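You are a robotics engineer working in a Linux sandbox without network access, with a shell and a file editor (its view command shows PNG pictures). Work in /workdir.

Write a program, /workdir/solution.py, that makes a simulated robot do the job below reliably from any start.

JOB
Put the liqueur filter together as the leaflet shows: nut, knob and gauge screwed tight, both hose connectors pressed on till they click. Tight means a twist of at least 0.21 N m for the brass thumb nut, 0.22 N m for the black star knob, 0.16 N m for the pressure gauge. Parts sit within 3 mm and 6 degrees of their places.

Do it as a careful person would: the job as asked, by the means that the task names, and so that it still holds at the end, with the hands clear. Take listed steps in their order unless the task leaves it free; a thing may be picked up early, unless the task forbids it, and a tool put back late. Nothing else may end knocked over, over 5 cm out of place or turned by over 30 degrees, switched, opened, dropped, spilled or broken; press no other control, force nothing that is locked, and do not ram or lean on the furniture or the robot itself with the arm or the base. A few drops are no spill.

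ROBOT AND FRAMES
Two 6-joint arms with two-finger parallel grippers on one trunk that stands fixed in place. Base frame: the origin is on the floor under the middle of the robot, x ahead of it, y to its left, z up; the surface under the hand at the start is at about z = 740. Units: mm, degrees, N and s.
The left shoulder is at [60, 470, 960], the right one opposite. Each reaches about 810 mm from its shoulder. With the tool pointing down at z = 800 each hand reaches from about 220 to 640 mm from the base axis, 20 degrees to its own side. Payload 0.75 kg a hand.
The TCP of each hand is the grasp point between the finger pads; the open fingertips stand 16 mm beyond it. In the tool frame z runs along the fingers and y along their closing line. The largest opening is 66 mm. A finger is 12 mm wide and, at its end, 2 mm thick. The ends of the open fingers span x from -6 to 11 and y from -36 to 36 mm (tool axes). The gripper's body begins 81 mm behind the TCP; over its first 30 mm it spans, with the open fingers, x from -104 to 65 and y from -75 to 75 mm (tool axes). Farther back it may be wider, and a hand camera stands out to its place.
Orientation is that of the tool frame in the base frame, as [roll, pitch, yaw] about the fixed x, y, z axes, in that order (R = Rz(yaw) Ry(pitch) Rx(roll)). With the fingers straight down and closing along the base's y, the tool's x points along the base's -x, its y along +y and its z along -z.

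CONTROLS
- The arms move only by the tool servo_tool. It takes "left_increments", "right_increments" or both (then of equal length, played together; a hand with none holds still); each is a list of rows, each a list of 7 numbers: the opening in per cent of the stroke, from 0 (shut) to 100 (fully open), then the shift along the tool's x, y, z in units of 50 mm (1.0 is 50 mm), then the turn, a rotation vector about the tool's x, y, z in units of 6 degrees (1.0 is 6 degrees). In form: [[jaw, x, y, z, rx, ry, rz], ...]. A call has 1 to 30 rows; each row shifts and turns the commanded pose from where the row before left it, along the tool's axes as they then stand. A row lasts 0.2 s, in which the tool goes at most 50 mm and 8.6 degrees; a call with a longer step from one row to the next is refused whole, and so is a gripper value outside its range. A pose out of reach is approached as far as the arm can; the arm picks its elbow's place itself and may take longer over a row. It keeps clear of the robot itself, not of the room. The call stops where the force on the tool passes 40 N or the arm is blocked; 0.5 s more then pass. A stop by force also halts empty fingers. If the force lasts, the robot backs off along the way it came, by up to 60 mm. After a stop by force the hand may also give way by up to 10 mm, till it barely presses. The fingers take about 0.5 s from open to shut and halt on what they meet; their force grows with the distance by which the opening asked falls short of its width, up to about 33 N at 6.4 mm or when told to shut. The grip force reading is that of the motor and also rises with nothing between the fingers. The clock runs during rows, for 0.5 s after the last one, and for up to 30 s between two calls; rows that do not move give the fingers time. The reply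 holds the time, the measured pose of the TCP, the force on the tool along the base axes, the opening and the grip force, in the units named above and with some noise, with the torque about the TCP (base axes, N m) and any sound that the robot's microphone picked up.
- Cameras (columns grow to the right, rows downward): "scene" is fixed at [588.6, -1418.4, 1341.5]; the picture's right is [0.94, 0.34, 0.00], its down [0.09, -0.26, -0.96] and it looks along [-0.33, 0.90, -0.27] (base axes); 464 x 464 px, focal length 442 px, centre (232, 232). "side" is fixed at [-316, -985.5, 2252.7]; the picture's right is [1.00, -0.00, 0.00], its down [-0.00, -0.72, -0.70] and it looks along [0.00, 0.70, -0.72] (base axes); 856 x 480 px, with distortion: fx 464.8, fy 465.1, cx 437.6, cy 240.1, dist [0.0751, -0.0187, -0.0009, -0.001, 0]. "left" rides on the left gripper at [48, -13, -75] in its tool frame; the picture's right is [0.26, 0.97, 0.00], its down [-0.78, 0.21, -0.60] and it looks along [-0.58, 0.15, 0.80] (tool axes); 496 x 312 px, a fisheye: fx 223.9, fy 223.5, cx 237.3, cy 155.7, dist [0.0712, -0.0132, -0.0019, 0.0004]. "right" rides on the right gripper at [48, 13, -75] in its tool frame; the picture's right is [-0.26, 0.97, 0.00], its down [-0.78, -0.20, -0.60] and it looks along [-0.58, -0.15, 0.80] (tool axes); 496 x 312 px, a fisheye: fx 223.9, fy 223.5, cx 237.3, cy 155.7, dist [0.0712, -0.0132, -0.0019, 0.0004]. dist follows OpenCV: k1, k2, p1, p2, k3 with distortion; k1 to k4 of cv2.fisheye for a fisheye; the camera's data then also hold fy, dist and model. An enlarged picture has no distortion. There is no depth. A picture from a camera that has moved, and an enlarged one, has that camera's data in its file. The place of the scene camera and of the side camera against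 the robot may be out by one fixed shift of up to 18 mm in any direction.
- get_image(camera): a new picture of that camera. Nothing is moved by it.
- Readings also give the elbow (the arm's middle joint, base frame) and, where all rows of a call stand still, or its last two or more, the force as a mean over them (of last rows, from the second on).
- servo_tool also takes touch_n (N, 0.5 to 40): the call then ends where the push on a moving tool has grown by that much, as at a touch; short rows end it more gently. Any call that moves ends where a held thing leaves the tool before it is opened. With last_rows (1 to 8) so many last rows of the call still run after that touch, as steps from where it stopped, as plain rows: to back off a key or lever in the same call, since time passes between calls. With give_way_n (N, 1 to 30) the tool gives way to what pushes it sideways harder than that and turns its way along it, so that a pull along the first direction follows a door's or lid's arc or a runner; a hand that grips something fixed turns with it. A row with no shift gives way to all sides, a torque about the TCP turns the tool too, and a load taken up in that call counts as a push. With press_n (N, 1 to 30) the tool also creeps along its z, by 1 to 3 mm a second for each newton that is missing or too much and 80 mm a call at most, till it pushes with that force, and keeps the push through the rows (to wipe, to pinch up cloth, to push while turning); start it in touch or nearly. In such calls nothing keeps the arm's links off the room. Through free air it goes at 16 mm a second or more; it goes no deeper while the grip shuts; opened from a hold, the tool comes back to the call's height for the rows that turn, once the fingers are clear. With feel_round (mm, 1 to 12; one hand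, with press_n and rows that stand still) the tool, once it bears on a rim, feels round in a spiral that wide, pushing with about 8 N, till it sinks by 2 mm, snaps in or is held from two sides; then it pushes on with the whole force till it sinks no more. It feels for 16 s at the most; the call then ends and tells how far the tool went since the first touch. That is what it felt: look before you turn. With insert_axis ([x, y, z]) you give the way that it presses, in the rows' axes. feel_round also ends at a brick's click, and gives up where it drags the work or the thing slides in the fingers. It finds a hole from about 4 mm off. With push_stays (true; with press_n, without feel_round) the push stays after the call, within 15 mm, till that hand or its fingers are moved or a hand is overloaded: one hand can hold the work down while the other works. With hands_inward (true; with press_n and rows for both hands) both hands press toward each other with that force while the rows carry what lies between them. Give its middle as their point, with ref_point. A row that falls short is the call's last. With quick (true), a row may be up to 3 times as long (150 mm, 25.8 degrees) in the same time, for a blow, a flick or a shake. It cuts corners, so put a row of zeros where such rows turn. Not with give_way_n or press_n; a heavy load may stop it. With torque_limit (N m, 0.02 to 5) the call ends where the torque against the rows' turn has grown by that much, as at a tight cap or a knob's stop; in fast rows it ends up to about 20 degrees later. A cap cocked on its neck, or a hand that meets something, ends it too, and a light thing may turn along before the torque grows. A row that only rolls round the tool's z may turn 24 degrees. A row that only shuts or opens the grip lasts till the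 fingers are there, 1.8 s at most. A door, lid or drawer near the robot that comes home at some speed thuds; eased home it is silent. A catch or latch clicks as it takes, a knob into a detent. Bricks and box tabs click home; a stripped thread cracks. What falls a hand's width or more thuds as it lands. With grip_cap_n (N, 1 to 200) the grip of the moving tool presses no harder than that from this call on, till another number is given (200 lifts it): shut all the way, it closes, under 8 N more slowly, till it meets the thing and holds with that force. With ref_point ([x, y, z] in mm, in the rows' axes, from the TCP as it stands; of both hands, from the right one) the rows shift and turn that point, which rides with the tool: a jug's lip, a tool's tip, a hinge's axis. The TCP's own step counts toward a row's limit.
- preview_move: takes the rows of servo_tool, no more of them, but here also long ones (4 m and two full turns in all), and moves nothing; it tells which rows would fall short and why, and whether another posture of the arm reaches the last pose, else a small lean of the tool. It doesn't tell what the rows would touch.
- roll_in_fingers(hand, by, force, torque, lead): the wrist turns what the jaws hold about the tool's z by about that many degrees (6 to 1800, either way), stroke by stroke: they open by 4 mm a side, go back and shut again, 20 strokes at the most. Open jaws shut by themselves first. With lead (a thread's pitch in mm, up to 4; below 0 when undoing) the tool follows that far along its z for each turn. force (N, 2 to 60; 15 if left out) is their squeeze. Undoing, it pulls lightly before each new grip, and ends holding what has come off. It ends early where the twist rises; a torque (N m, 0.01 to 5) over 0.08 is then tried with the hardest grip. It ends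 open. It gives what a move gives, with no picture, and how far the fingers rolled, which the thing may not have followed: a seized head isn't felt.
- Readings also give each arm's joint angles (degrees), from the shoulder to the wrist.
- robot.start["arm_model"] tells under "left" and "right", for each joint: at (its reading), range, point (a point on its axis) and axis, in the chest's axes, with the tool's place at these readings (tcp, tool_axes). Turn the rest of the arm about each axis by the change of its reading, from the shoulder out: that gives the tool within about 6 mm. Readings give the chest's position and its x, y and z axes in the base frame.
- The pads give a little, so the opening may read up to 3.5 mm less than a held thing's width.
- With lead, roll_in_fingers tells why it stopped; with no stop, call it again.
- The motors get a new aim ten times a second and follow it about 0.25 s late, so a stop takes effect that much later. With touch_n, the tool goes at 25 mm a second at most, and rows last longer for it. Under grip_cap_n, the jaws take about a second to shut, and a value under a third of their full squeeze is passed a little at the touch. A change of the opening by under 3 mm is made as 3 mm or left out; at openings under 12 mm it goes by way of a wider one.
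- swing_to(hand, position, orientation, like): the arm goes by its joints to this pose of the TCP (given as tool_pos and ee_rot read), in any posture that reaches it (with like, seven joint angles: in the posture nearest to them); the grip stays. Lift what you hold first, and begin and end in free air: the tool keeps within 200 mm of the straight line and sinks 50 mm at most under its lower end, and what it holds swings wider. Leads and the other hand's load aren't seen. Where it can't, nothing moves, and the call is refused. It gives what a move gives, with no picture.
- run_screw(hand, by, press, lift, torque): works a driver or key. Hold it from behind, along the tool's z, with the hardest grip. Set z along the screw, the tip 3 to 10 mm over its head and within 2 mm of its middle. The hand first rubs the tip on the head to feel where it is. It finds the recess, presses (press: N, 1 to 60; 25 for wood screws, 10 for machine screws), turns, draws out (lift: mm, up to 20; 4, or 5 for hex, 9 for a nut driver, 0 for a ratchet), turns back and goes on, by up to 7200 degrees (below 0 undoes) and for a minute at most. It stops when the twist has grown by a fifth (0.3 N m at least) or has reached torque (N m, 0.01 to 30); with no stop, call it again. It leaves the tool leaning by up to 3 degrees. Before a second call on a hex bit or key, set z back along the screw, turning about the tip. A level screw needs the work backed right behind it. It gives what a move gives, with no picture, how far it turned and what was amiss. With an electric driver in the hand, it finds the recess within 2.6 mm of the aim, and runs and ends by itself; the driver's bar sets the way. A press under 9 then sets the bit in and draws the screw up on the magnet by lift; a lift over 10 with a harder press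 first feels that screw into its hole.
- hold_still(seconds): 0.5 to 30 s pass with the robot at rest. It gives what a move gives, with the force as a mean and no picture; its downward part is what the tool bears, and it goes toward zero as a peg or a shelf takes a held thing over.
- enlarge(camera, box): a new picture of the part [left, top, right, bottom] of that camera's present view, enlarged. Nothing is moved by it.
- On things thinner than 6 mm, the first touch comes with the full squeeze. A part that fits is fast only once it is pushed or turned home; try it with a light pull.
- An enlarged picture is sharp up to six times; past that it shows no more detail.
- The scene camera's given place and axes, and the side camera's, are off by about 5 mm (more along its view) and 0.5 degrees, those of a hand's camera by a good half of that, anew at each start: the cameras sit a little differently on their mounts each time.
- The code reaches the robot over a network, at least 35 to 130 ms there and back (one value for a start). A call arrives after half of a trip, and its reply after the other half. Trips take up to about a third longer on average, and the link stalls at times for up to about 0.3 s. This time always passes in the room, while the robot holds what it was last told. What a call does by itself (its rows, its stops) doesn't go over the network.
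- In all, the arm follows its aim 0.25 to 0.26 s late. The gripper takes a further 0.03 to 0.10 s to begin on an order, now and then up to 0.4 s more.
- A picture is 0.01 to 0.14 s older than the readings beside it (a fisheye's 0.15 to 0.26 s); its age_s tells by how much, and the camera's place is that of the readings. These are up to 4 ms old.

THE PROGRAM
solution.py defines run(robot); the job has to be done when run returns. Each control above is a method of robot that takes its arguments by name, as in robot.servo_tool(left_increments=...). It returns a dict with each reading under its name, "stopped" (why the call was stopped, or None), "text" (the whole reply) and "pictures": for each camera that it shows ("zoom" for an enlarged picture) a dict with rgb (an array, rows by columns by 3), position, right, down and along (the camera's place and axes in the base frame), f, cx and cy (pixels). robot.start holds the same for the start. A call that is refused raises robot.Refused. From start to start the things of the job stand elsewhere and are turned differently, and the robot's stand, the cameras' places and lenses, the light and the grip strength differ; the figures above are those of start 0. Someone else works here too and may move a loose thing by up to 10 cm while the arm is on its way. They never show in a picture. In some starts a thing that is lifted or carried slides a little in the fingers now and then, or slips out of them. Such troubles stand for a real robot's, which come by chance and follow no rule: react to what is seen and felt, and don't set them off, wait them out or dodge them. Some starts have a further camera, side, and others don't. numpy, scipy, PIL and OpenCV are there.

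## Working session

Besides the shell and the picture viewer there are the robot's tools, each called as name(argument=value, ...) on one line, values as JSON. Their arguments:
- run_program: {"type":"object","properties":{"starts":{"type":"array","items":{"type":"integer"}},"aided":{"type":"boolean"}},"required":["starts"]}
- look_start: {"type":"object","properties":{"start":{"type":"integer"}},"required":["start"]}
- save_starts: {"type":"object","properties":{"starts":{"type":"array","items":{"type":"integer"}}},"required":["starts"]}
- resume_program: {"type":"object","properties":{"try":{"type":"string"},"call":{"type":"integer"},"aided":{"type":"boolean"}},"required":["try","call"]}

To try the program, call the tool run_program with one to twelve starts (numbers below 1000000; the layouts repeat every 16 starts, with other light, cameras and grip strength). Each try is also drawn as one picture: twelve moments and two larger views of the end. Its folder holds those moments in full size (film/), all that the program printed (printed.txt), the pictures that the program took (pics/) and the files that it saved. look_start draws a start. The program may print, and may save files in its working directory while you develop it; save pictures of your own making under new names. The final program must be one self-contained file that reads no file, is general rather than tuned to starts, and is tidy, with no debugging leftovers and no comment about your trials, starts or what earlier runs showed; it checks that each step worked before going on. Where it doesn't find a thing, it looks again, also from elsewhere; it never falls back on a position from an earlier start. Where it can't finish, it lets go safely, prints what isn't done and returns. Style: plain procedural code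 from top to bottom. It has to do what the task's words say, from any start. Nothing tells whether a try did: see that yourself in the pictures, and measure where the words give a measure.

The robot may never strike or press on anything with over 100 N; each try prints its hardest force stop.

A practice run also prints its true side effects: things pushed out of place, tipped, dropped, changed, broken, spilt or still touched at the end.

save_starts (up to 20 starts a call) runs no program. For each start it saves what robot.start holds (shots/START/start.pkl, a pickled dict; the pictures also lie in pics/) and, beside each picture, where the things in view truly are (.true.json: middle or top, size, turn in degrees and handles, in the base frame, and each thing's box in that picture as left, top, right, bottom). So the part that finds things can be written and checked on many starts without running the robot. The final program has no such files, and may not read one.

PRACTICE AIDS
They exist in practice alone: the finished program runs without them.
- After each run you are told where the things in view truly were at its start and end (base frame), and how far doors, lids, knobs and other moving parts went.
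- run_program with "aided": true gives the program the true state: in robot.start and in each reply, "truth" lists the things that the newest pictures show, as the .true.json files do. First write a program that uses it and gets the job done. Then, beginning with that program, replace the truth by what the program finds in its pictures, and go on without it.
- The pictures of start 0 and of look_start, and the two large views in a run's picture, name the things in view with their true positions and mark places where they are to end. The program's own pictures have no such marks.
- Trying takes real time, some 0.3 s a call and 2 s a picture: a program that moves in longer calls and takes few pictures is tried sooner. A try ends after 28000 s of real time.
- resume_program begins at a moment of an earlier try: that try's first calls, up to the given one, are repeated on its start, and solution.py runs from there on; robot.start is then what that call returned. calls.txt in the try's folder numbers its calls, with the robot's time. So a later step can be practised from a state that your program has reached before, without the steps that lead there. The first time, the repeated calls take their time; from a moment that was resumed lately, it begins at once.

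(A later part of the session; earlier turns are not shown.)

```bash
cd /workdir/dev; (timeout 560 python3 c7.py > /tmp/c7.out 2>&1 &); cat src/s1_core.py src/s2_motion.py
```

```text
"""Puts the liqueur filter together: ring, discs and pads, nut, bell, knob, gauge, hose connectors."""
from types import SimpleNamespace as Bag

import cv2
import numpy as np
from scipy.spatial.transform import Rotation

HANDS = ("left", "right")
UP = np.array([0.0, 0.0, 1.0])
STROKE = 66.0
UPPER_ARM, ELBOW_BEND, FOREARM, HAND_LENGTH = 305.94, 11.31, 300.0, 199.8
JOINT_LOW = np.array([-170.0, -100.0, 23.0, -135.0, 14.0, -170.0])
JOINT_HIGH = np.array([170.0, 67.0, 170.0, 135.0, 122.0, 170.0])
FRICTION = np.array([0.27, 0.65, 0.38, 0.12, 0.1, 0.3])
STIFFNESS = np.array([2.0, 4.3, 3.8, 0.8, 1.45, 0.3])

# Sections (x from, x to, y from, y to, z) through a finger, y counted outward from its pad.
FINGER = [[(-3.5, 7.5, 0, 2, 16), (-27, 30, 0, 20, -47)], [(-27, 30, 0, 20, -47), (-20, 22, 0, 22, -81)]]

TABLE = 740.0
PLATE, BOSS, SHOULDER, ROD_TOP = 24.0, 32.0, 117.0, 158.0
NIPPLE = {"red": (-66.0, -28.0), "blue": (66.0, -28.0)}
STUD = (65.9, 31.9)
BASE_PLACES = [(430, 0), (430, 130), (430, -130)]
STEEL = np.array([0.99, 0.99, 1.02])

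S = Bag()


class Trouble(Exception):
    """A step did not work."""


# ---------------------------------------------------------------- geometry

def length(v):
    return np.linalg.norm(v, axis=-1)


def unit(v):
    v = np.asarray(v, float)
    return v / (length(v)[..., None] + 1e-12)


def from_rotvec(degrees):
    return cv2.Rodrigues(np.radians(np.asarray(degrees, float)))[0]


def to_rotvec(R):
    return Rotation.from_matrix(R).as_rotvec(degrees=True)


def plane_turn(degrees, i, j):
    c, s = np.cos(np.radians(degrees)), np.sin(np.radians(degrees))
    R = np.zeros(np.shape(c) + (3, 3))
    R[..., i, i], R[..., j, j], R[..., i, j], R[..., j, i], R[..., 3 - i - j, 3 - i - j] = c, c, -s, s, 1
    return R


def about_y(degrees):
    return plane_turn(degrees, 2, 0)


def about_z(degrees):
    return plane_turn(degrees, 0, 1)


def angle(a, b):
    return np.degrees(np.arctan2(length(np.cross(a, b)), np.dot(a, b)))


def bearing(v):
    return np.degrees(np.arctan2(v[..., 1], v[..., 0]))


def tilt_of(T):
    return np.degrees(np.arccos(np.clip(T[..., 2, 2], -1, 1)))


def wrap(degrees):
    return (degrees + 180.0) % 360.0 - 180.0


def swing(a, b):
    """The shortest rotation that takes direction a to direction b."""
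    axis = np.cross(a, b)
    if length(axis) < 1e-9:
        axis = np.cross(a, [0.3, 0.5, 0.8])
    return from_rotvec(unit(axis) * angle(a, b))


def pose(R, p):
    T = np.zeros(np.broadcast_shapes(np.shape(R)[:-2], np.shape(p)[:-1]) + (4, 4))
    T[..., :3, :3], T[..., :3, 3], T[..., 3, 3] = R, p, 1
    return T


def upright(p):
    return pose(np.eye(3), p)


def inverse(T):
    R = T[..., :3, :3].swapaxes(-1, -2)
    return pose(R, -(R @ T[..., :3, 3:])[..., 0])


def carry(T, points):
    points = np.asarray(points, float)
    return points @ T[..., :3, :3].swapaxes(-1, -2) + (T[..., None, :3, 3] if T.ndim > 2 and points.ndim > 1 else T[..., :3, 3])


def shifted(T, by):
    return pose(T[..., :3, :3], T[..., :3, 3] + by)


def backed(T, by):
    """A tool pose drawn back along the fingers."""
    return shifted(T, -by * T[..., :3, 2])


def turned(T, R, centre):
    return pose(R @ T[:3, :3], centre + R @ (T[:3, 3] - centre))


def between(A, B, share):
    R = A[:3, :3] @ from_rotvec(share * to_rotvec(A[:3, :3].T @ B[:3, :3]))
    return pose(R, A[:3, 3] + share * (B[:3, 3] - A[:3, 3]))


def gap(A, B):
    """Distance and angle between two poses."""
    return length(A[:3, 3] - B[:3, 3]), np.degrees(np.arccos(np.clip(((A[:3, :3] * B[:3, :3]).sum() - 1) / 2, -1, 1)))


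def pointing(heading, lean):
    """Tool axes with the camera behind the fingers, which lean towards the heading."""
    return about_z(heading) @ about_y(180.0 - lean)


def circle(radius, z, count):
    a = np.linspace(0, 2 * np.pi, int(count), endpoint=False)
    return np.c_[radius * np.cos(a), radius * np.sin(a), 0 * a + z]


# ---------------------------------------------------------------- the arms

def forward(arm, q):
    R = about_z(-arm.side * q[..., 0]) @ about_y(q[..., 1])
    p = arm.shoulder + R @ [60.0, 0.0, 300.0]
    R = R @ about_y(q[..., 2])
    p = p + FOREARM * R[..., 2]
    R = R @ about_z(-arm.side * q[..., 3]) @ about_y(q[..., 4]) @ about_z(-arm.side * q[..., 5])
    return pose(R, p + HAND_LENGTH * R[..., 2])


def backward(arm, T):
    """Joint angles for a tool pose; a wrist out of reach gives an elbow angle below its limit."""
    d = T[..., :3, 3] - HAND_LENGTH * T[..., :3, 2] - arm.shoulder
    far = length(d)
    slope = np.degrees(np.arctan2(length(d[..., :2]), d[..., 2]))
    upper, fore = (np.degrees(np.arccos(np.clip((a * a + far * far - b * b) / (2 * a * far), -1, 1)))
                   for a, b in ((UPPER_ARM, FOREARM), (FOREARM, UPPER_ARM)))
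    q2 = slope - upper - ELBOW_BEND
    q3 = slope + fore - q2 - np.maximum(0.0, far - UPPER_ARM - FOREARM)
    M = (about_z(bearing(d)) @ about_y(slope + fore)).swapaxes(-1, -2) @ T[..., :3, :3]
    return np.stack([-arm.side * bearing(d), q2, q3, -arm.side * bearing(M[..., 2]),
                     np.degrees(np.arccos(np.clip(M[..., 2, 2], -1, 1))), -arm.side * bearing(M[..., 2, :] * [-1, 1, 0])], -1)


def joints_for(arm, T):
    """What the joints read when the tool truly is at T."""
    q = backward(arm, T) - arm.fix[:6]
    q[..., 5] = wrap(q[..., 5])
    return q


def slack(q):
    """Degrees left to the nearest joint limit."""
    return np.minimum(q - JOINT_LOW, JOINT_HIGH - q).min(-1)


def strain(q):
    """How awkward a posture is: without end beyond the joints' limits."""
    near = np.stack([(42 - q[..., 2]) / 12, (30 - q[..., 4]) / 10, (q[..., 4] - 108) / 10, (abs(q[..., 3]) - 30) / 70,
                     (abs(q[..., 5]) - 60) / 150, (abs(q[..., 5]) - 155) / 10], -1)
    return np.where(slack(q) > 0, (np.maximum(near, 0) ** 2).sum(-1), np.inf)


def read_pose(reply, name):
    return pose(Rotation.from_euler("xyz", reply[name + "_ee_rot"], degrees=True).as_matrix(), reply[name + "_tool_pos"])


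def take_readings(reply):
    S.reply = reply
    S.clicks += any(sound in str(reply.get("heard")) for sound in ("snap", "click"))
    for arm in S.arms:
        arm.read = read_pose(reply, arm.name)
        arm.q = backward(arm, arm.read)
        arm.width = reply[arm.name + "_width"]
        arm.force = np.array(reply.get(arm.name + "_mean force") or reply[arm.name + "_force"])
        arm.torque = np.array(reply[arm.name + "_wrist_torque"])


def other(arm):
    return S.arms[arm is S.arms[0]]


def tool(arm):
    return forward(arm, arm.q + arm.fix[:6])


def camera_pose(picture):
    u, _, vt = np.linalg.svd(np.array([picture["right"], picture["down"], picture["along"]]).T)
    return pose(u @ vt, picture["position"])


def begin(robot):
    S.robot, S.arms, S.stack, S.bell_on, S.base, S.boards, S.parts = robot, [], 0.0, False, None, [], list_parts()
    S.back, S.clicks, S.busy = np.full(GRID.shape[1], 610.0), 0, None
    for name, side in zip(HANDS, (1, -1)):
        shoulder = np.add(robot.start["chest position"], robot.start["arm_model"][name]["point"][1])
        S.arms.append(Bag(name=name, side=side, shoulder=shoulder, fix=np.zeros(12), seat=np.zeros(3), seat_doubt=3.0,
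                          jaw=STROKE, held=None, clamp=0.0, bias=np.zeros(6), friction=FRICTION, gain=1.0, tint=np.ones(3, np.float32)))
    take_readings(robot.start)
    for arm in S.arms:
        arm.aim = arm.read.copy()
        arm.mount = inverse(arm.read) @ camera_pose(robot.start["pictures"][arm.name])
        arm.lens = lens_of(robot.start["pictures"][arm.name])
        even_out(arm, robot.start["pictures"][arm.name])
        arm.open_view = develop(arm, robot.start["pictures"][arm.name])
# ---------------------------------------------------------------- moving

def forget_lead(arm):
    arm.aim, arm.bias = arm.read.copy(), np.zeros(6)


def lead_of(arm):
    """By how much each joint's aim is ahead of the joint."""
    return wrap(backward(arm, arm.aim) - arm.q)


def send(arm, aims, **options):
    """Plays aims (poses as the motors read them), one to a row. Tells why it stopped early, if it did."""
    for first in range(0, len(aims), 30):
        rows = []
        for T in aims[first:first + 30]:
            step = inverse(arm.aim) @ T
            rows.append([float(v) for v in (100 * arm.jaw / STROKE, *(step[:3, 3] / 50), *(to_rotvec(step[:3, :3]) / 6))])
            arm.aim = T
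        take_readings(S.robot.servo_tool(**{arm.name + "_increments": rows}, **options))
        if S.reply["stopped"]:
            forget_lead(arm)
        if arm.held and (arm.width < 0.6 * arm.clamp or "left the tool" in str(S.reply["stopped"])):
            arm.held.T, arm.held.near, arm.held = None, tool(arm)[:3, 3], None
            raise Trouble("it slipped out of the fingers")
        if S.reply["stopped"]:
            return S.reply["stopped"]
    return None


def in_rows(start, aims, pace):
    """Cuts a chain of aims into rows of at most pace millimetres, and a turn to match."""
    rows = []
    for T in aims:
        far, wide = gap(start, T)
        count = int(max(far / pace, wide / min(8.0, 1.5 + pace / 3))) + 1
        rows += [between(start, T, (k + 1) / count) for k in range(count)]
        start = T
    return rows


def follow(arm, joints, pace=40.0, rest=2, free=True, **options):
    """Goes through a chain of joint readings. Each joint is led by as much as its friction holds it back.

    A move through free air also teaches how far the joints sag (bias) and, where they turn back, their friction."""
    start, last, before = arm.q, arm.q, lead_of(arm)
    drag = was = np.clip((before - arm.bias) / arm.friction, -1, 1)
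    aims, run = [], np.zeros(6)
    for q in joints:
        run = np.where((q - last) * run < 0, 0, run) + q - last
        drag = np.clip(drag + (q - last) / 0.06, -1, 1)
        aims.append(forward(arm, q + arm.bias + arm.friction * drag))
        last = q
    stopped = send(arm, in_rows(arm.aim, aims, pace) + aims[-1:] * rest, **options)
    if free and stopped:
        raise Trouble("the arm was stopped on its way")
    if free:
        lead, way = lead_of(arm), np.sign(run)
        slid = (abs(run) > 0.3) & ((abs(arm.q - start) > 0.15) | (abs(run) > 3))
        turned_back = (way * (arm.q - start) > 0.15) & (was * way < -0.9) & (abs(arm.q - start).max() < 8) & (np.arange(6) < 3)
        felt = np.clip(way * (lead - before) / 2, 0.3 * FRICTION, 1.5 * FRICTION)
        arm.friction = np.where(turned_back, (arm.friction + felt) / 2, arm.friction)
        drag = np.where(slid | turned_back, way, np.clip((lead - arm.bias) / arm.friction, -1, 1))
        arm.bias = np.clip(lead - arm.friction * drag, -4, 4)
    return stopped


def straight(arm, start, goal, pace):
    return [joints_for(arm, T) for T in in_rows(start, [goal], 0.9 * pace)]


def glide(arm, goal, pace=25.0, **options):
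    """A straight move of the tool to a true pose."""
    joints = straight(arm, tool(arm), goal, pace)
    if min(min((q - JOINT_LOW).min(), (JOINT_HIGH - q).min()) for q in joints[len(joints) // 2:]) < -3:
        raise Trouble("a pose is out of reach")
    return follow(arm, joints, pace, **options)


def steer(arm, point, target, within, axis=UP, tries=4):
    """Brings a point of the hand onto the line through a target, by the two easy-going wrist joints alone."""
    across, start, most = np.eye(3) - 0.9 * np.outer(axis, axis), backward(arm, arm.aim)[3:5], None
    for _ in range(tries):
        q = arm.q + arm.fix[:6]
        here = carry(forward(arm, q), point)
        miss = np.cross(np.cross(axis, target - here), axis)
        if length(miss) < within:
            return
        J = across @ np.array([carry(forward(arm, q + 0.1 * np.eye(6)[j]), point) - here for j in (3, 4)]).T / 0.1
        step, aim = np.linalg.solve(J.T @ J + 0.2 * np.eye(2), J.T @ miss), backward(arm, arm.aim)
        most = abs(step) + 0.6 if most is None else most
        aim[3:5] = np.clip(aim[3:5] + 0.85 * step, start - most, start + most)
        send(arm, [forward(arm, aim)] * 2)


def settle(arm, goal, within, high=2.0, axis=None):
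    """Brings the fingertips to their goal: by the whole arm while far off, then across an axis by the wrist.

    Where something holds the hand off, it isn't forced."""
    tips, axis, bias = [0, 0, 10], goal[:3, 2] if axis is None else axis, arm.bias
    for _ in range(3):
        miss = carry(goal, tips) - carry(tool(arm), tips)
        if abs(miss @ axis) > high or length(np.cross(miss, axis)) > 3.0 or gap(goal, tool(arm))[1] > 1.8:
            follow(arm, [joints_for(arm, goal)])
    if gap(forward(arm, arm.q + arm.bias), forward(arm, arm.q + bias))[0] > 9:
        arm.bias = bias
        follow(arm, [joints_for(arm, goal)], free=False)
    else:
        steer(arm, tips, carry(goal, tips), within, axis)


def as_read(arm, direction):
    """The direction in which the aim has to go for the tool truly to go the given way."""
    return unit(forward(arm, joints_for(arm, shifted(tool(arm), direction)))[:3, 3] - arm.read[:3, 3])


def creep(arm, by, pace=1.5, **options):
    """A short, plain shift of the aim, which disturbs the hand's line least."""
    way, count = as_read(arm, unit(by)) * length(by), int(length(by) / pace) + 1
    return send(arm, [shifted(arm.aim, way * (k + 1) / count) for k in range(count)], **options)


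def give(arm, force, torque=(0, 0, 0)):
    """By how much the joints give under a load on the hand."""
    J = np.array([twist_between(arm.read, forward(arm, arm.q + 0.01 * joint)) / 0.01 for joint in np.eye(6)])
    return J @ np.r_[torque, np.degrees(force) / 1000] / STIFFNESS


def weigh(arm, down):
    """Adds a light downward push of that many newtons to whatever the hand does next."""
    extra = give(arm, -down * UP)
    arm.bias = arm.bias + extra
    send(arm, [forward(arm, backward(arm, arm.aim) + extra)])


def bear(arm, down, share=0.75):
    """One step towards a plain downward push of that many newtons, without any shove or twist."""
    aim = forward(arm, backward(arm, arm.aim) + share * np.clip(give(arm, arm.force - down * UP, arm.torque), -5, 5))
    stopped = send(arm, in_rows(arm.aim, [aim], 5) + [aim] * 3)
    arm.bias = lead_of(arm)
    return stopped


def relax(arm):
    for _ in range(4):
        if length(arm.force) > 4 or length(arm.torque) > 0.2:
            bear(arm, 0.0, 0.9)


def feel_for_hole(arm):
    axis = [float(v) for v in arm.aim[:3, :3].T @ as_read(arm, -UP)]
    if not send(arm, [arm.aim] * 3, press_n=8, feel_round=5, insert_axis=axis):
        forget_lead(arm)
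        relax(arm)


def set_jaw(arm, width, rows=3, **options):
    arm.jaw = float(np.clip(width, 0.0, STROKE))
    return send(arm, [arm.aim] * rows, **options)
```

```bash
cd /workdir/dev; cat src/s3_vision.py src/s4_base.py
```

```text
# ---------------------------------------------------------------- pictures

def project(pic, points):
    """Pixels of points given in the camera's frame."""
    x, y, z = points[..., 0], points[..., 1], points[..., 2]
    if pic.dist is None:
        scale = 1 / np.maximum(z, 1e-3)
    else:
        r = np.hypot(x, y) + 1e-9
        t = np.arctan2(r, z)
        scale = t * np.polyval([*pic.dist[::-1], 1], t * t) / r
    return np.stack([pic.cx + pic.f * x * scale, pic.cy + pic.fy * y * scale], -1)


def pixels(pic, points):
    return project(pic, carry(inverse(pic.T), points))


def rays(pic, uv):
    """Directions, in the base frame, in which pixels look."""
    a = (np.asarray(uv, float) - [pic.cx, pic.cy]) / [pic.f, pic.fy]
    r = np.linalg.norm(a, axis=-1, keepdims=True) + 1e-9
    if pic.dist is None:
        t = np.arctan(r)
    else:
        t = r.copy()
        for _ in range(6):
            t = r / np.polyval([*pic.dist[::-1], 1], t * t)
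    return np.concatenate([a / r * np.sin(t), np.cos(t)], -1) @ pic.T[:3, :3].T


def on_level(pic, uv, z):
    d = rays(pic, uv)
    return pic.T[:3, 3] + d * (z - pic.T[2, 3]) / np.minimum(d[..., 2:], -1e-3)


def lens_of(data):
    return Bag(f=data["f"], fy=data.get("fy", data["f"]), cx=data["cx"], cy=data["cy"], size=np.array(data["rgb"].shape[1::-1]),
               dist=np.array(data["dist"]) if data.get("model") == "fisheye" else None)


def eye(arm, fix=None):
    """The hand camera's pose in the tool's frame."""
    fix = arm.fix if fix is None else fix
    return shifted(arm.mount, fix[6:9]) @ pose(from_rotvec(fix[9:]), 0)


def aimed_lens(arm, T):
    """The hand camera as it would be with the tool at T."""
    return Bag(**vars(arm.lens), T=T @ eye(arm))


def develop(arm, data):
    pic = lens_of(data)
    pic.arm, pic.rgb, pic.width, pic.tone = arm, cv2.convertScaleAbs(data["rgb"], alpha=arm.gain), arm.width, None
    pic.q = backward(arm, camera_pose(data) @ inverse(arm.mount))
    pic.tool = forward(arm, pic.q + arm.fix[:6])
    pic.T = pic.tool @ eye(arm)
    pic.soft = 16 * np.sqrt(cv2.GaussianBlur(pic.rgb.astype(np.float32), (0, 0), 0.8) + 6)
    pic.covered = finger_mask(pic)
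    return pic


def photo(arm):
    return develop(arm, S.robot.get_image(camera=arm.name)["pictures"][arm.name])


def closeup(arm, points, margin=6):
    """An enlarged picture that takes in the given points."""
    uv = pixels(aimed_lens(arm, tool(arm)), points)
    size = arm.lens.size
    low, high = np.clip(uv.min(0) - margin, 0, size), np.clip(uv.max(0) + margin, 0, size)
    half = np.clip((high - low).max() / 2, 40, 130)
    middle = np.clip((low + high) / 2, half, size - half)
    box = [int(v) for v in (*(middle - half), *(middle + half))]
    return develop(arm, S.robot.enlarge(camera=arm.name, box=box)["pictures"]["zoom"])


def finger_hulls(width):
    """Corner points of the convex pieces of both fingers, in the tool's frame."""
    return [[[x, side * (width / 2 + y), z] for x0, x1, y0, y1, z in piece for x in (x0, x1) for y in (y0, y1)]
            for side in (1, -1) for piece in FINGER]


def finger_mask(pic):
    mask = np.zeros(pic.rgb.shape[:2], np.uint8)
    share = np.linspace(0, 1, 9)[:, None, None, None]
    for hull in np.array(finger_hulls(pic.width)):
        points = carry(inverse(eye(pic.arm)), (hull[:, None] * share + hull[None] * (1 - share)).reshape(-1, 3))
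        uv = np.clip(project(pic, points[points[:, 2] > 8]), -3000, 3000)
        cv2.fillConvexPoly(mask, cv2.convexHull(uv.astype(np.int32)), 1)
    reach = int(pic.f * 0.035)
    dark = cv2.GaussianBlur(pic.rgb.max(2), (0, 0), 1.0) < 70
    mask = (cv2.dilate(mask, np.ones((2 * reach + 1,) * 2, np.uint8)) & dark) | cv2.erode(mask, np.ones((reach,) * 2, np.uint8))
    if pic.dist is not None:
        v, u = np.indices(mask.shape)
        mask |= np.hypot(u - pic.cx, v - pic.cy) > 250
    return cv2.dilate(mask, np.ones((7, 7), np.uint8)) > 0


def in_sight(pic, uv):
    ok = (uv > 3).all(-1) & (uv < pic.size - 3).all(-1)
    at = np.where(ok[..., None], uv, 0).astype(int)
    return ok & ~pic.covered[at[..., 1], at[..., 0]]


def look_up(image, uv):
    uv = (uv - 0.5).astype(np.float32)
    return cv2.remap(image, uv[..., 0], uv[..., 1], cv2.INTER_LINEAR, borderMode=cv2.BORDER_REPLICATE)


# ---------------------------------------------------------------- fitting shapes to edges

def shape_of(rims=(), walls=(), lines=(), solids=(), block=None):
    """Rims (x, y, z, radius), round walls (x, y, z0, z1, r0, r1) and lines give edges; solids and a block hide them."""
    points, tangents = [np.zeros((0, 3))], [np.zeros((0, 3))]
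    for x, y, z, r in rims:
        a = np.linspace(0, 2 * np.pi, int(10 + 2 * r), endpoint=False)
        points.append(np.c_[x + r * np.cos(a), y + r * np.sin(a), 0 * a + z])
        tangents.append(np.c_[-np.sin(a), np.cos(a), 0 * a])
    for a, b in np.array(lines, float).reshape(-1, 2, 3):
        count = int(3 + np.linalg.norm(b - a) / 7)
        points.append(a + (np.arange(count)[:, None] + 0.5) / count * (b - a))
        tangents.append(np.tile(unit(b - a), (count, 1)))
    strips = [(x, y, z0 + t * (z1 - z0), r0 + t * (r1 - r0), (r1 - r0) / (z1 - z0), side)
              for x, y, z0, z1, r0, r1 in walls for count in [int(3 + (z1 - z0) / 3)]
              for t in (np.arange(count) + 0.5) / count for side in (1, -1)]
    return Bag(points=np.vstack(points), tangents=np.vstack(tangents), strips=np.array(strips).reshape(-1, 6),
               solids=list(solids), block=block)


def hidden(shape, points, viewpoint):
    d = viewpoint - points
    d[abs(d) < 1e-6] = 1e-6
    out = np.zeros(len(points), bool)
    flat = d[:, 0] ** 2 + d[:, 1] ** 2
    for x, y, z0, z1, r in shape.solids:
        px, py = points[:, 0] - x, points[:, 1] - y
        b = px * d[:, 0] + py * d[:, 1]
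        square = b * b - flat * (px * px + py * py - (r - 0.25) ** 2)
        root = np.sqrt(np.maximum(square, 0))
        t0, t1 = (z0 + 0.25 - points[:, 2]) / d[:, 2], (z1 - 0.25 - points[:, 2]) / d[:, 2]
        enter = np.maximum(np.maximum((-b - root) / flat, np.minimum(t0, t1)), 0)
        out |= (square > 0) & (np.minimum(np.minimum((root - b) / flat, np.maximum(t0, t1)), 1) > enter)
    if shape.block is not None:
        t0, t1 = (np.add(shape.block[0], 0.3) - points) / d, (np.subtract(shape.block[1], 0.3) - points) / d
        out |= np.minimum(np.maximum(t0, t1).min(1), 1) > np.maximum(np.minimum(t0, t1).max(1), 0)
    return out


def outline(pic, shape, T, screens=()):
    """The edge points of a shape at T that the picture can show, their pixels and the edges' normals."""
    viewpoint = carry(inverse(T), pic.T[:3, 3])
    x, y, z, r, slope, side = shape.strips.T
    cosine = (r + slope * (viewpoint[2] - z)) / (np.hypot(viewpoint[0] - x, viewpoint[1] - y) + 1e-6)
    a = np.arctan2(viewpoint[1] - y, viewpoint[0] - x) + side * np.arccos(np.clip(cosine, -1, 1))
    seen = abs(cosine) < 0.97
    points = np.vstack([shape.points, np.c_[x + r * np.cos(a), y + r * np.sin(a), z][seen]])
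    tangents = np.vstack([shape.tangents, np.c_[slope * np.cos(a), slope * np.sin(a), 0 * a + 1][seen]])
    keep = ~hidden(shape, points, viewpoint)
    points, tangents = carry(T, points[keep]), tangents[keep] @ T[:3, :3].T
    uv = pixels(pic, points)
    keep = in_sight(pic, uv)
    for other, place in screens:
        keep &= ~hidden(other, carry(inverse(place), points), carry(inverse(place), pic.T[:3, 3]))
    along = pixels(pic, points[keep] + 0.1 * tangents[keep]) - uv[keep]
    return points[keep], uv[keep], along[:, ::-1] * [1, -1] / (np.linalg.norm(along, axis=1, keepdims=True) + 1e-9)


def nearest_edges(pic, uv, normals, span):
    """How far along each normal the best edge lies, and how much it can be trusted."""
    s = np.arange(-span - 1, span + 1.01, 0.5)
    line = uv[:, None] + s[:, None] * normals[:, None]
    across = 1.3 * (normals[:, ::-1] * [1, -1])[:, None]
    profile = (look_up(pic.soft, line - across) + look_up(pic.soft, line) + look_up(pic.soft, line + across)) / 3
    slope = np.linalg.norm(profile[:, 2:] - profile[:, :-2], axis=2)
    inner, s = slope[:, 1:-1], s[2:-2]
    merit = ((inner >= slope[:, :-2]) & (inner > slope[:, 2:])) * np.minimum(inner, 22) * np.exp(-(s / span) ** 2)
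    k, best = np.arange(len(uv)), merit.argmax(1)
    before, peak, after = slope[k, best], slope[k, best + 1], slope[k, best + 2]
    offset = s[best] + 0.25 * (before - after) / np.minimum(before - 2 * peak + after, -1e-6)
    return offset, (merit.max(1) > 0) * np.clip((peak - 2.0) / 6, 0, 1)


def twist_between(A, B):
    """Turn (degrees, about A's origin) and shift that take pose A to pose B."""
    return np.r_[to_rotvec(B[:3, :3] @ A[:3, :3].T), B[:3, 3] - A[:3, 3]]


def fit(pics, shape, T, spans, doubt, screens=(), anchor=None):
    """Pulls a shape onto the edges of pictures, searching spans millimetres wide.

    doubt says by how much (degrees about, millimetres along the base axes) it may leave the anchor pose."""
    anchor = T if anchor is None else anchor
    prior = np.diag(1 / np.array(doubt, float) ** 2)
    result = Bag(T=T, score=0.0, count=0, info=0 * prior)
    for span in spans:
        found = []
        for pic in pics:
            points, uv, normals = outline(pic, shape, T, screens)
            if len(points) > 5:
                reach = float(np.clip(span * pic.f / np.linalg.norm(T[:3, 3] - pic.T[:3, 3]), 2.0, 30.0))
                offset, trust = nearest_edges(pic, uv, normals, reach)
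                found.append((pic, carry(inverse(T), points), uv + offset[:, None] * normals, normals, trust, reach))
        if not found:
            return result
        for _ in range(2):
            info, pull, good = 0 * prior, np.zeros(6), []
            for pic, local, edge, normals, trust, reach in found:
                points = carry(T, local)
                uv = pixels(pic, points + 0.05 * np.eye(4, 3)[:, None])
                miss = ((edge - uv[3]) * normals).sum(1)
                G = ((uv[:3] - uv[3]) * normals).sum(2).T / 0.05
                J = np.c_[np.radians(np.cross(points - T[:3, 3], G)), G]
                soft = max(0.25 * reach, 0.6)
                weight = trust / (1 + (miss / soft) ** 2) / (2.5 * soft) ** 2
                info, pull = info + J.T @ (J * weight[:, None]), pull + J.T @ (weight * miss)
                good.append(trust * np.exp(-(miss / (1.5 * soft)) ** 2))
            step = np.linalg.solve(info + prior, pull + prior @ twist_between(T, anchor))
            T = pose(from_rotvec(step[:3]) @ T[:3, :3], T[:3, 3] + step[3:])
        good = np.concatenate(good)
        result = Bag(T=T, score=float(good.mean()), count=len(good), info=info)
    return result
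# ---------------------------------------------------------------- the base, and calibration on it

def base_shape(with_rod, stack=0.0, bell=False):
    """The base's edges; a stack of discs that high, or the bell, hides its middle."""
    corners = [(-88.45, -56.2), (88.45, -56.2), (88.45, 56.2), (-88.45, 56.2)]
    pins = [(*NIPPLE["red"], 5.5), (*NIPPLE["blue"], 4.05), (*STUD, 4.6)]
    rims = [(*NIPPLE["red"], PLATE + 0.6, 14.85), (*NIPPLE["blue"], PLATE + 0.6, 14.85)]
    rims += [(x, y, PLATE + 11.9, r - 0.4) for x, y, r in pins]
    walls = [(x, y, PLATE + 2, PLATE + 11, r, r) for x, y, r in pins]
    solids = [(x, y, PLATE, PLATE + 12, r) for x, y, r in pins] + [(0, 0, PLATE, SHOULDER - 1.3, 4.9), (0, 0, PLATE, ROD_TOP - 1.6, 2.7)]
    if stack:
        solids += [(0, 0, PLATE, BOSS + stack, 23.5), (0, 0, PLATE, PLATE + 9, 31.5)]
    else:
        rims.append((0, 0, BOSS - 1.7, 21.5))
    if bell:
        solids += [(0, 0, PLATE, 130, 31), (0, 0, PLATE, 168, 21)]
    elif with_rod:
        rims += [(0, 0, ROD_TOP - 1.6, 2.5), (0, 0, SHOULDER - 1.3, 4.85)]
        walls += [(0, 0, BOSS + 3, SHOULDER - 2, 4.8, 4.8), (0, 0, SHOULDER + 3, ROD_TOP - 2, 2.8, 2.8)]
    lines = [((*corners[k - 1], PLATE - 0.5), (*corners[k], PLATE - 0.5)) for k in range(4)]
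    return shape_of(rims, walls, lines, solids, ((*corners[0], 0), (*corners[2], PLATE - 0.5)))


def base_pose(x, y, yaw):
    return pose(about_z(yaw), [x, y, TABLE])


def spot_base(pic):
    """Finds the base by its red patch and by how its grey plate lies round that; glare may bleach all the rest."""
    u, v, light = np.moveaxis(tones(pic)[..., :3], 2, 0)
    red = (u > 0.3 + 1.2 * np.maximum(v, 0)) & (u + light > 4) & ~pic.covered
    _, _, stats, middles = cv2.connectedComponentsWithStats(cv2.morphologyEx(np.uint8(red), cv2.MORPH_CLOSE, np.ones((5, 5), np.uint8)))
    plate = [[x, y, PLATE] for x in (-75, -42, 0, 42, 75) for y in (-45, 0, 45) if (x or y) and (abs(x) < 70 or y >= 0)]
    beside = [[x, y, PLATE] for x in (-110, -55, 0, 55, 110) for y in (-78, 0, 78) if y or abs(x) > 90]
    best, shape, patch = None, base_shape(False, S.stack, S.bell_on), upright([*NIPPLE["red"], PLATE])
    for middle in middles[1:][stats[1:, 4] >= 20] + 0.5:
        for lift in range(-27, 28, 9):
            poses = pose(about_z(np.arange(0, 360, 2)), on_level(pic, middle, TABLE + PLATE + lift)) @ inverse(patch)
            tone, shown = tones_at(pic, carry(poses, plate + beside))
            match = (shown * np.clip((0.14 - tone[..., 1]) / 0.06, -1, 1) * np.repeat([1, -1], [len(plate), len(beside)])).mean(1)
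            tone, shown = tones_at(pic, carry(poses, circle(10, PLATE, 12) + [*NIPPLE["blue"], 0]))
            match += 0.3 * (shown * np.clip(-tone[..., 1] / 0.3, 0, 1)).mean(1)
            for T in poses[np.argsort(-match)[[0, 3]]] if match.max() > 0.35 else ():
                seen = fit([pic], shape, T, (9, 7, 5, 3, 2, 1), (4, 4, 6, 15, 15, 15))
                if seen.score > 0.46 and seen.count > 90 and (best is None or seen.score > best.score):
                    best, best.grey = seen, look_up(pic.rgb, pixels(pic, carry(seen.T, plate))[None])[0] / pic.arm.tint + 4
    return best


def renew(pic):
    pic.tool = forward(pic.arm, pic.q + pic.arm.fix[:6])
    pic.T = pic.tool @ eye(pic.arm)


def sighting(pic, seen):
    """Keeps a fitted base as the camera saw it, with weights that allow for play in the arm."""
    R = np.kron(np.eye(2), pic.T[:3, :3])
    spread = R.T @ np.linalg.inv(seen.info + 1e-4 * np.eye(6)) @ R + np.diag([0.15] * 3 + [0.5] * 3) ** 2
    return Bag(pic=pic, T=inverse(pic.T) @ seen.T, weights=np.linalg.cholesky(np.linalg.inv(spread)).T)


def solve_calibration(sightings):
    """The joint offsets, camera mounts and base pose that explain all sightings best."""
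    usual = np.r_[np.zeros(6), S.arms[0].seat, np.zeros(9), S.arms[1].seat, np.zeros(6)]
    doubt = np.array([v for arm in S.arms for v in [1.5, 1.0, 1.5, 3.0, 2.5, 3.0] + [arm.seat_doubt] * 3 + [0.3] * 3] + [1e4] * 3)
    x = np.r_[S.arms[0].fix, S.arms[1].fix, S.base[:2, 3], bearing(S.base[:, 0])]

    def misfit(view, x):
        fix = x[:12] if view.pic.arm is S.arms[0] else x[12:24]
        camera = forward(view.pic.arm, view.pic.q + fix[:6]) @ eye(view.pic.arm, fix)
        return view.weights @ twist_between(view.T, inverse(camera) @ base_pose(*x[24:27]))

    for _ in range(5):
        info, pull = np.diag(1 / doubt ** 2), (usual - x) / doubt ** 2
        for view in sightings:
            miss, J = misfit(view, x), np.zeros((6, 27))
            for k in [*(range(12) if view.pic.arm is S.arms[0] else range(12, 24)), 24, 25, 26]:
                J[:, k] = (misfit(view, x + 0.01 * np.eye(27)[k]) - miss) / 0.01
            weight = 1 / (1 + miss @ miss / 25)
            info, pull = info + weight * J.T @ J, pull - weight * J.T @ miss
        x = x + np.linalg.solve(info, pull)
    S.arms[0].fix, S.arms[1].fix, S.base = x[:12], x[12:24], base_pose(*x[24:27])
    for view in sightings:
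        view.miss = length(misfit(view, x))
        renew(view.pic)


def clear_view(arm, poses, points, view=None):
    """The share of the points that the hand camera would see past what covers its view, the open fingers at least."""
    return in_sight(view or arm.open_view, project(arm.lens, carry(inverse(poses @ eye(arm)), points))).mean(-1)


def viewpoints(arm, marks, far, share=1.0):
    """Reachable poses in free air, about that far from the marks, from which the hand camera sees them."""
    middle, draw, count = marks.mean(0), np.random.default_rng(0).uniform, 6000
    R = pointing(bearing(middle - arm.shoulder) + draw(-70, 70, count), draw(-12, 45, count)) @ about_z(draw(-130, 130, count))
    poses = pose(R, middle - (R @ draw([[-0.35], [-0.15], [0.7]], [[0.15], [0.15], [1.3]], (count, 3, 1)))[..., 0] * far)
    joints = joints_for(arm, poses)
    poses = poses[(slack(joints) > 8) & (abs(joints[:, 3]) < 70) & (clear_view(arm, poses, marks) >= share)][:400]
    return poses[clearance(arm, surroundings(), poses, STROKE, STROKE) > 28] if len(poses) else poses


def look_down_on(marks, far, arms, shun=()):
    """Brings one of the hand cameras steeply over the marks, well away from the shunned points of view."""
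    best = None
    for arm in arms:
        poses = viewpoints(arm, marks, far)
        if len(poses):
            cameras, joints = (poses @ eye(arm))[:, :3, 3], joints_for(arm, poses)
            cost = 12 * (1 - unit(cameras - marks.mean(0))[:, 2]) + strain(joints) + abs(joints - arm.q).max(1) / 120
            for point in shun:
                cost += 5 * np.maximum(0, 1 - length(cameras - point) / (0.7 * far))
            if best is None or cost.min() < best[0]:
                best = cost.min(), arm, poses[cost.argmin()]
    if best is None:
        return None
    take_turn(best[1])
    travel(best[1], best[2])
    if best[1].jaw < STROKE:
        set_jaw(best[1], STROKE)
    return best[1]


def find_base(around_here):
    """Looks for the base at one place after another."""
    for x, y in around_here:
        marks = np.array([[x + dx, y + dy, TABLE + PLATE] for dx in (-105, 0, 105) for dy in (-105, 0, 105)])
        for arm in sorted(S.arms, key=lambda arm: -y * arm.side):
            seen = look_down_on(marks, 270, [arm]) and spot_base(photo(arm))
            if seen:
                return move_base(seen.T)
    raise Trouble("the base was not found")


def calibration_views(arm, count):
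    """Widely differing poses from which the hand camera sees the whole base."""
    marks = carry(S.base, [[x, y, PLATE] for x in (-85, 0, 85) for y in (-52, -28, 52)] + [[0, 0, ROD_TOP]])
    poses = viewpoints(arm, marks, 185, 0.85)
    poses = poses[clear_view(arm, poses, marks[1::6]) == 1] if len(poses) else poses
    if len(poses) < count:
        raise Trouble("the base can't be seen from within reach")
    joints = joints_for(arm, poses) * [1.5, 1, 0.7, 1, 1, 0.4]
    chosen = [int(np.argmin(length(joints - joints.mean(0))))]
    while len(chosen) < count:
        chosen.append(int(length(joints[:, None] - joints[chosen]).min(1).argmax()))
    return [poses[k] for k in sorted(chosen, key=lambda k: joints[k, 5])]


def seat_camera(arm, pics):
    """Finds how the camera sits on the hand from the outline of the open fingertips."""
    lines = [((x0, side * y0, 16), (x1, side * y1, z1)) for side in (1, -1)
             for x0, y0, x1, y1, z1 in ((-1.6, 33, 8.0, 33, 16), (-1.6, 33, -4.3, 33, 2), (8.0, 35.7, 10.9, 41.6, 2))]
    for pic in pics:
        pic.T, pic.covered = arm.mount, np.zeros_like(pic.covered)
        pic.soft = np.repeat(2 * np.clip(cv2.GaussianBlur(pic.rgb.max(2).astype(np.float32), (0, 0), 0.8), 45, 125)[..., None], 3, 2)
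    fits = [fit(pics, shape_of(lines=lines), upright([x, y, 0]), (5, 4, 3, 2, 1.5, 1, 0.7), (0.01, 0.01, 0.01, 6, 6, 6), anchor=np.eye(4))
            for x in (-5, 0, 5) for y in (-3, 3)]
    best = max(fits, key=lambda seen: seen.score)
    if best.score > 0.5:
        arm.seat, arm.seat_doubt = -best.T[:3, 3], 0.5


def calibrate():
    """Learns where the hands and their cameras truly are by looking at the base from many sides."""
    sightings, greys = [], []
    for arm in S.arms:
        take_turn(arm)
        tips = []
        for k, T in enumerate(calibration_views(arm, 8)):
            travel(arm, T, rest=3)
            seen = spot_base(photo(arm))
            if k % 3 == 0:
                tips.append(closeup(arm, carry(tool(arm), [[2, y, z] for y in (-44, 44) for z in (0, 16)])))
            if seen is None:
                continue
            greys += [(arm, colour) for colour in seen.grey if 60 < colour.max() < 235]
            close = closeup(arm, carry(seen.T, [[x, y, PLATE] for x in (-90, 90) for y in (-58, 58)] + [[0, 0, ROD_TOP]]))
            seen = fit([close], base_shape(False), seen.T, (3, 2, 1, 1), (3, 3, 3, 8, 8, 8))
            if seen.score > 0.4:
                sightings.append(sighting(close, seen))
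        if sum(view.pic.arm is arm for view in sightings) < 4:
            raise Trouble("the base could not be seen well enough")
        seat_camera(arm, tips)
        grey = np.median([colour / colour.mean() for who, colour in greys if who is arm] + [np.ones(3)], axis=0)
        arm.tint = (grey / STEEL).astype(np.float32)
    for spans in ((3, 2, 1.5, 1), (1.5, 1, 0.7)):
        solve_calibration(sightings)
        sightings = [sighting(view.pic, fit([view.pic], base_shape(True), S.base, spans, (0.7, 0.7, 0.7, 3, 3, 3)))
                     for view in sightings]
    solve_calibration(sightings)
    return sightings


def lookouts(arm):
    """Poses from which a hand camera overlooks its half of the table."""
    return [pose(pointing(0, 6), [x, y * arm.side, 975]) for x, y in ((300, 120), (470, 130), (390, 250), (475, 370), (300, 370))]
```

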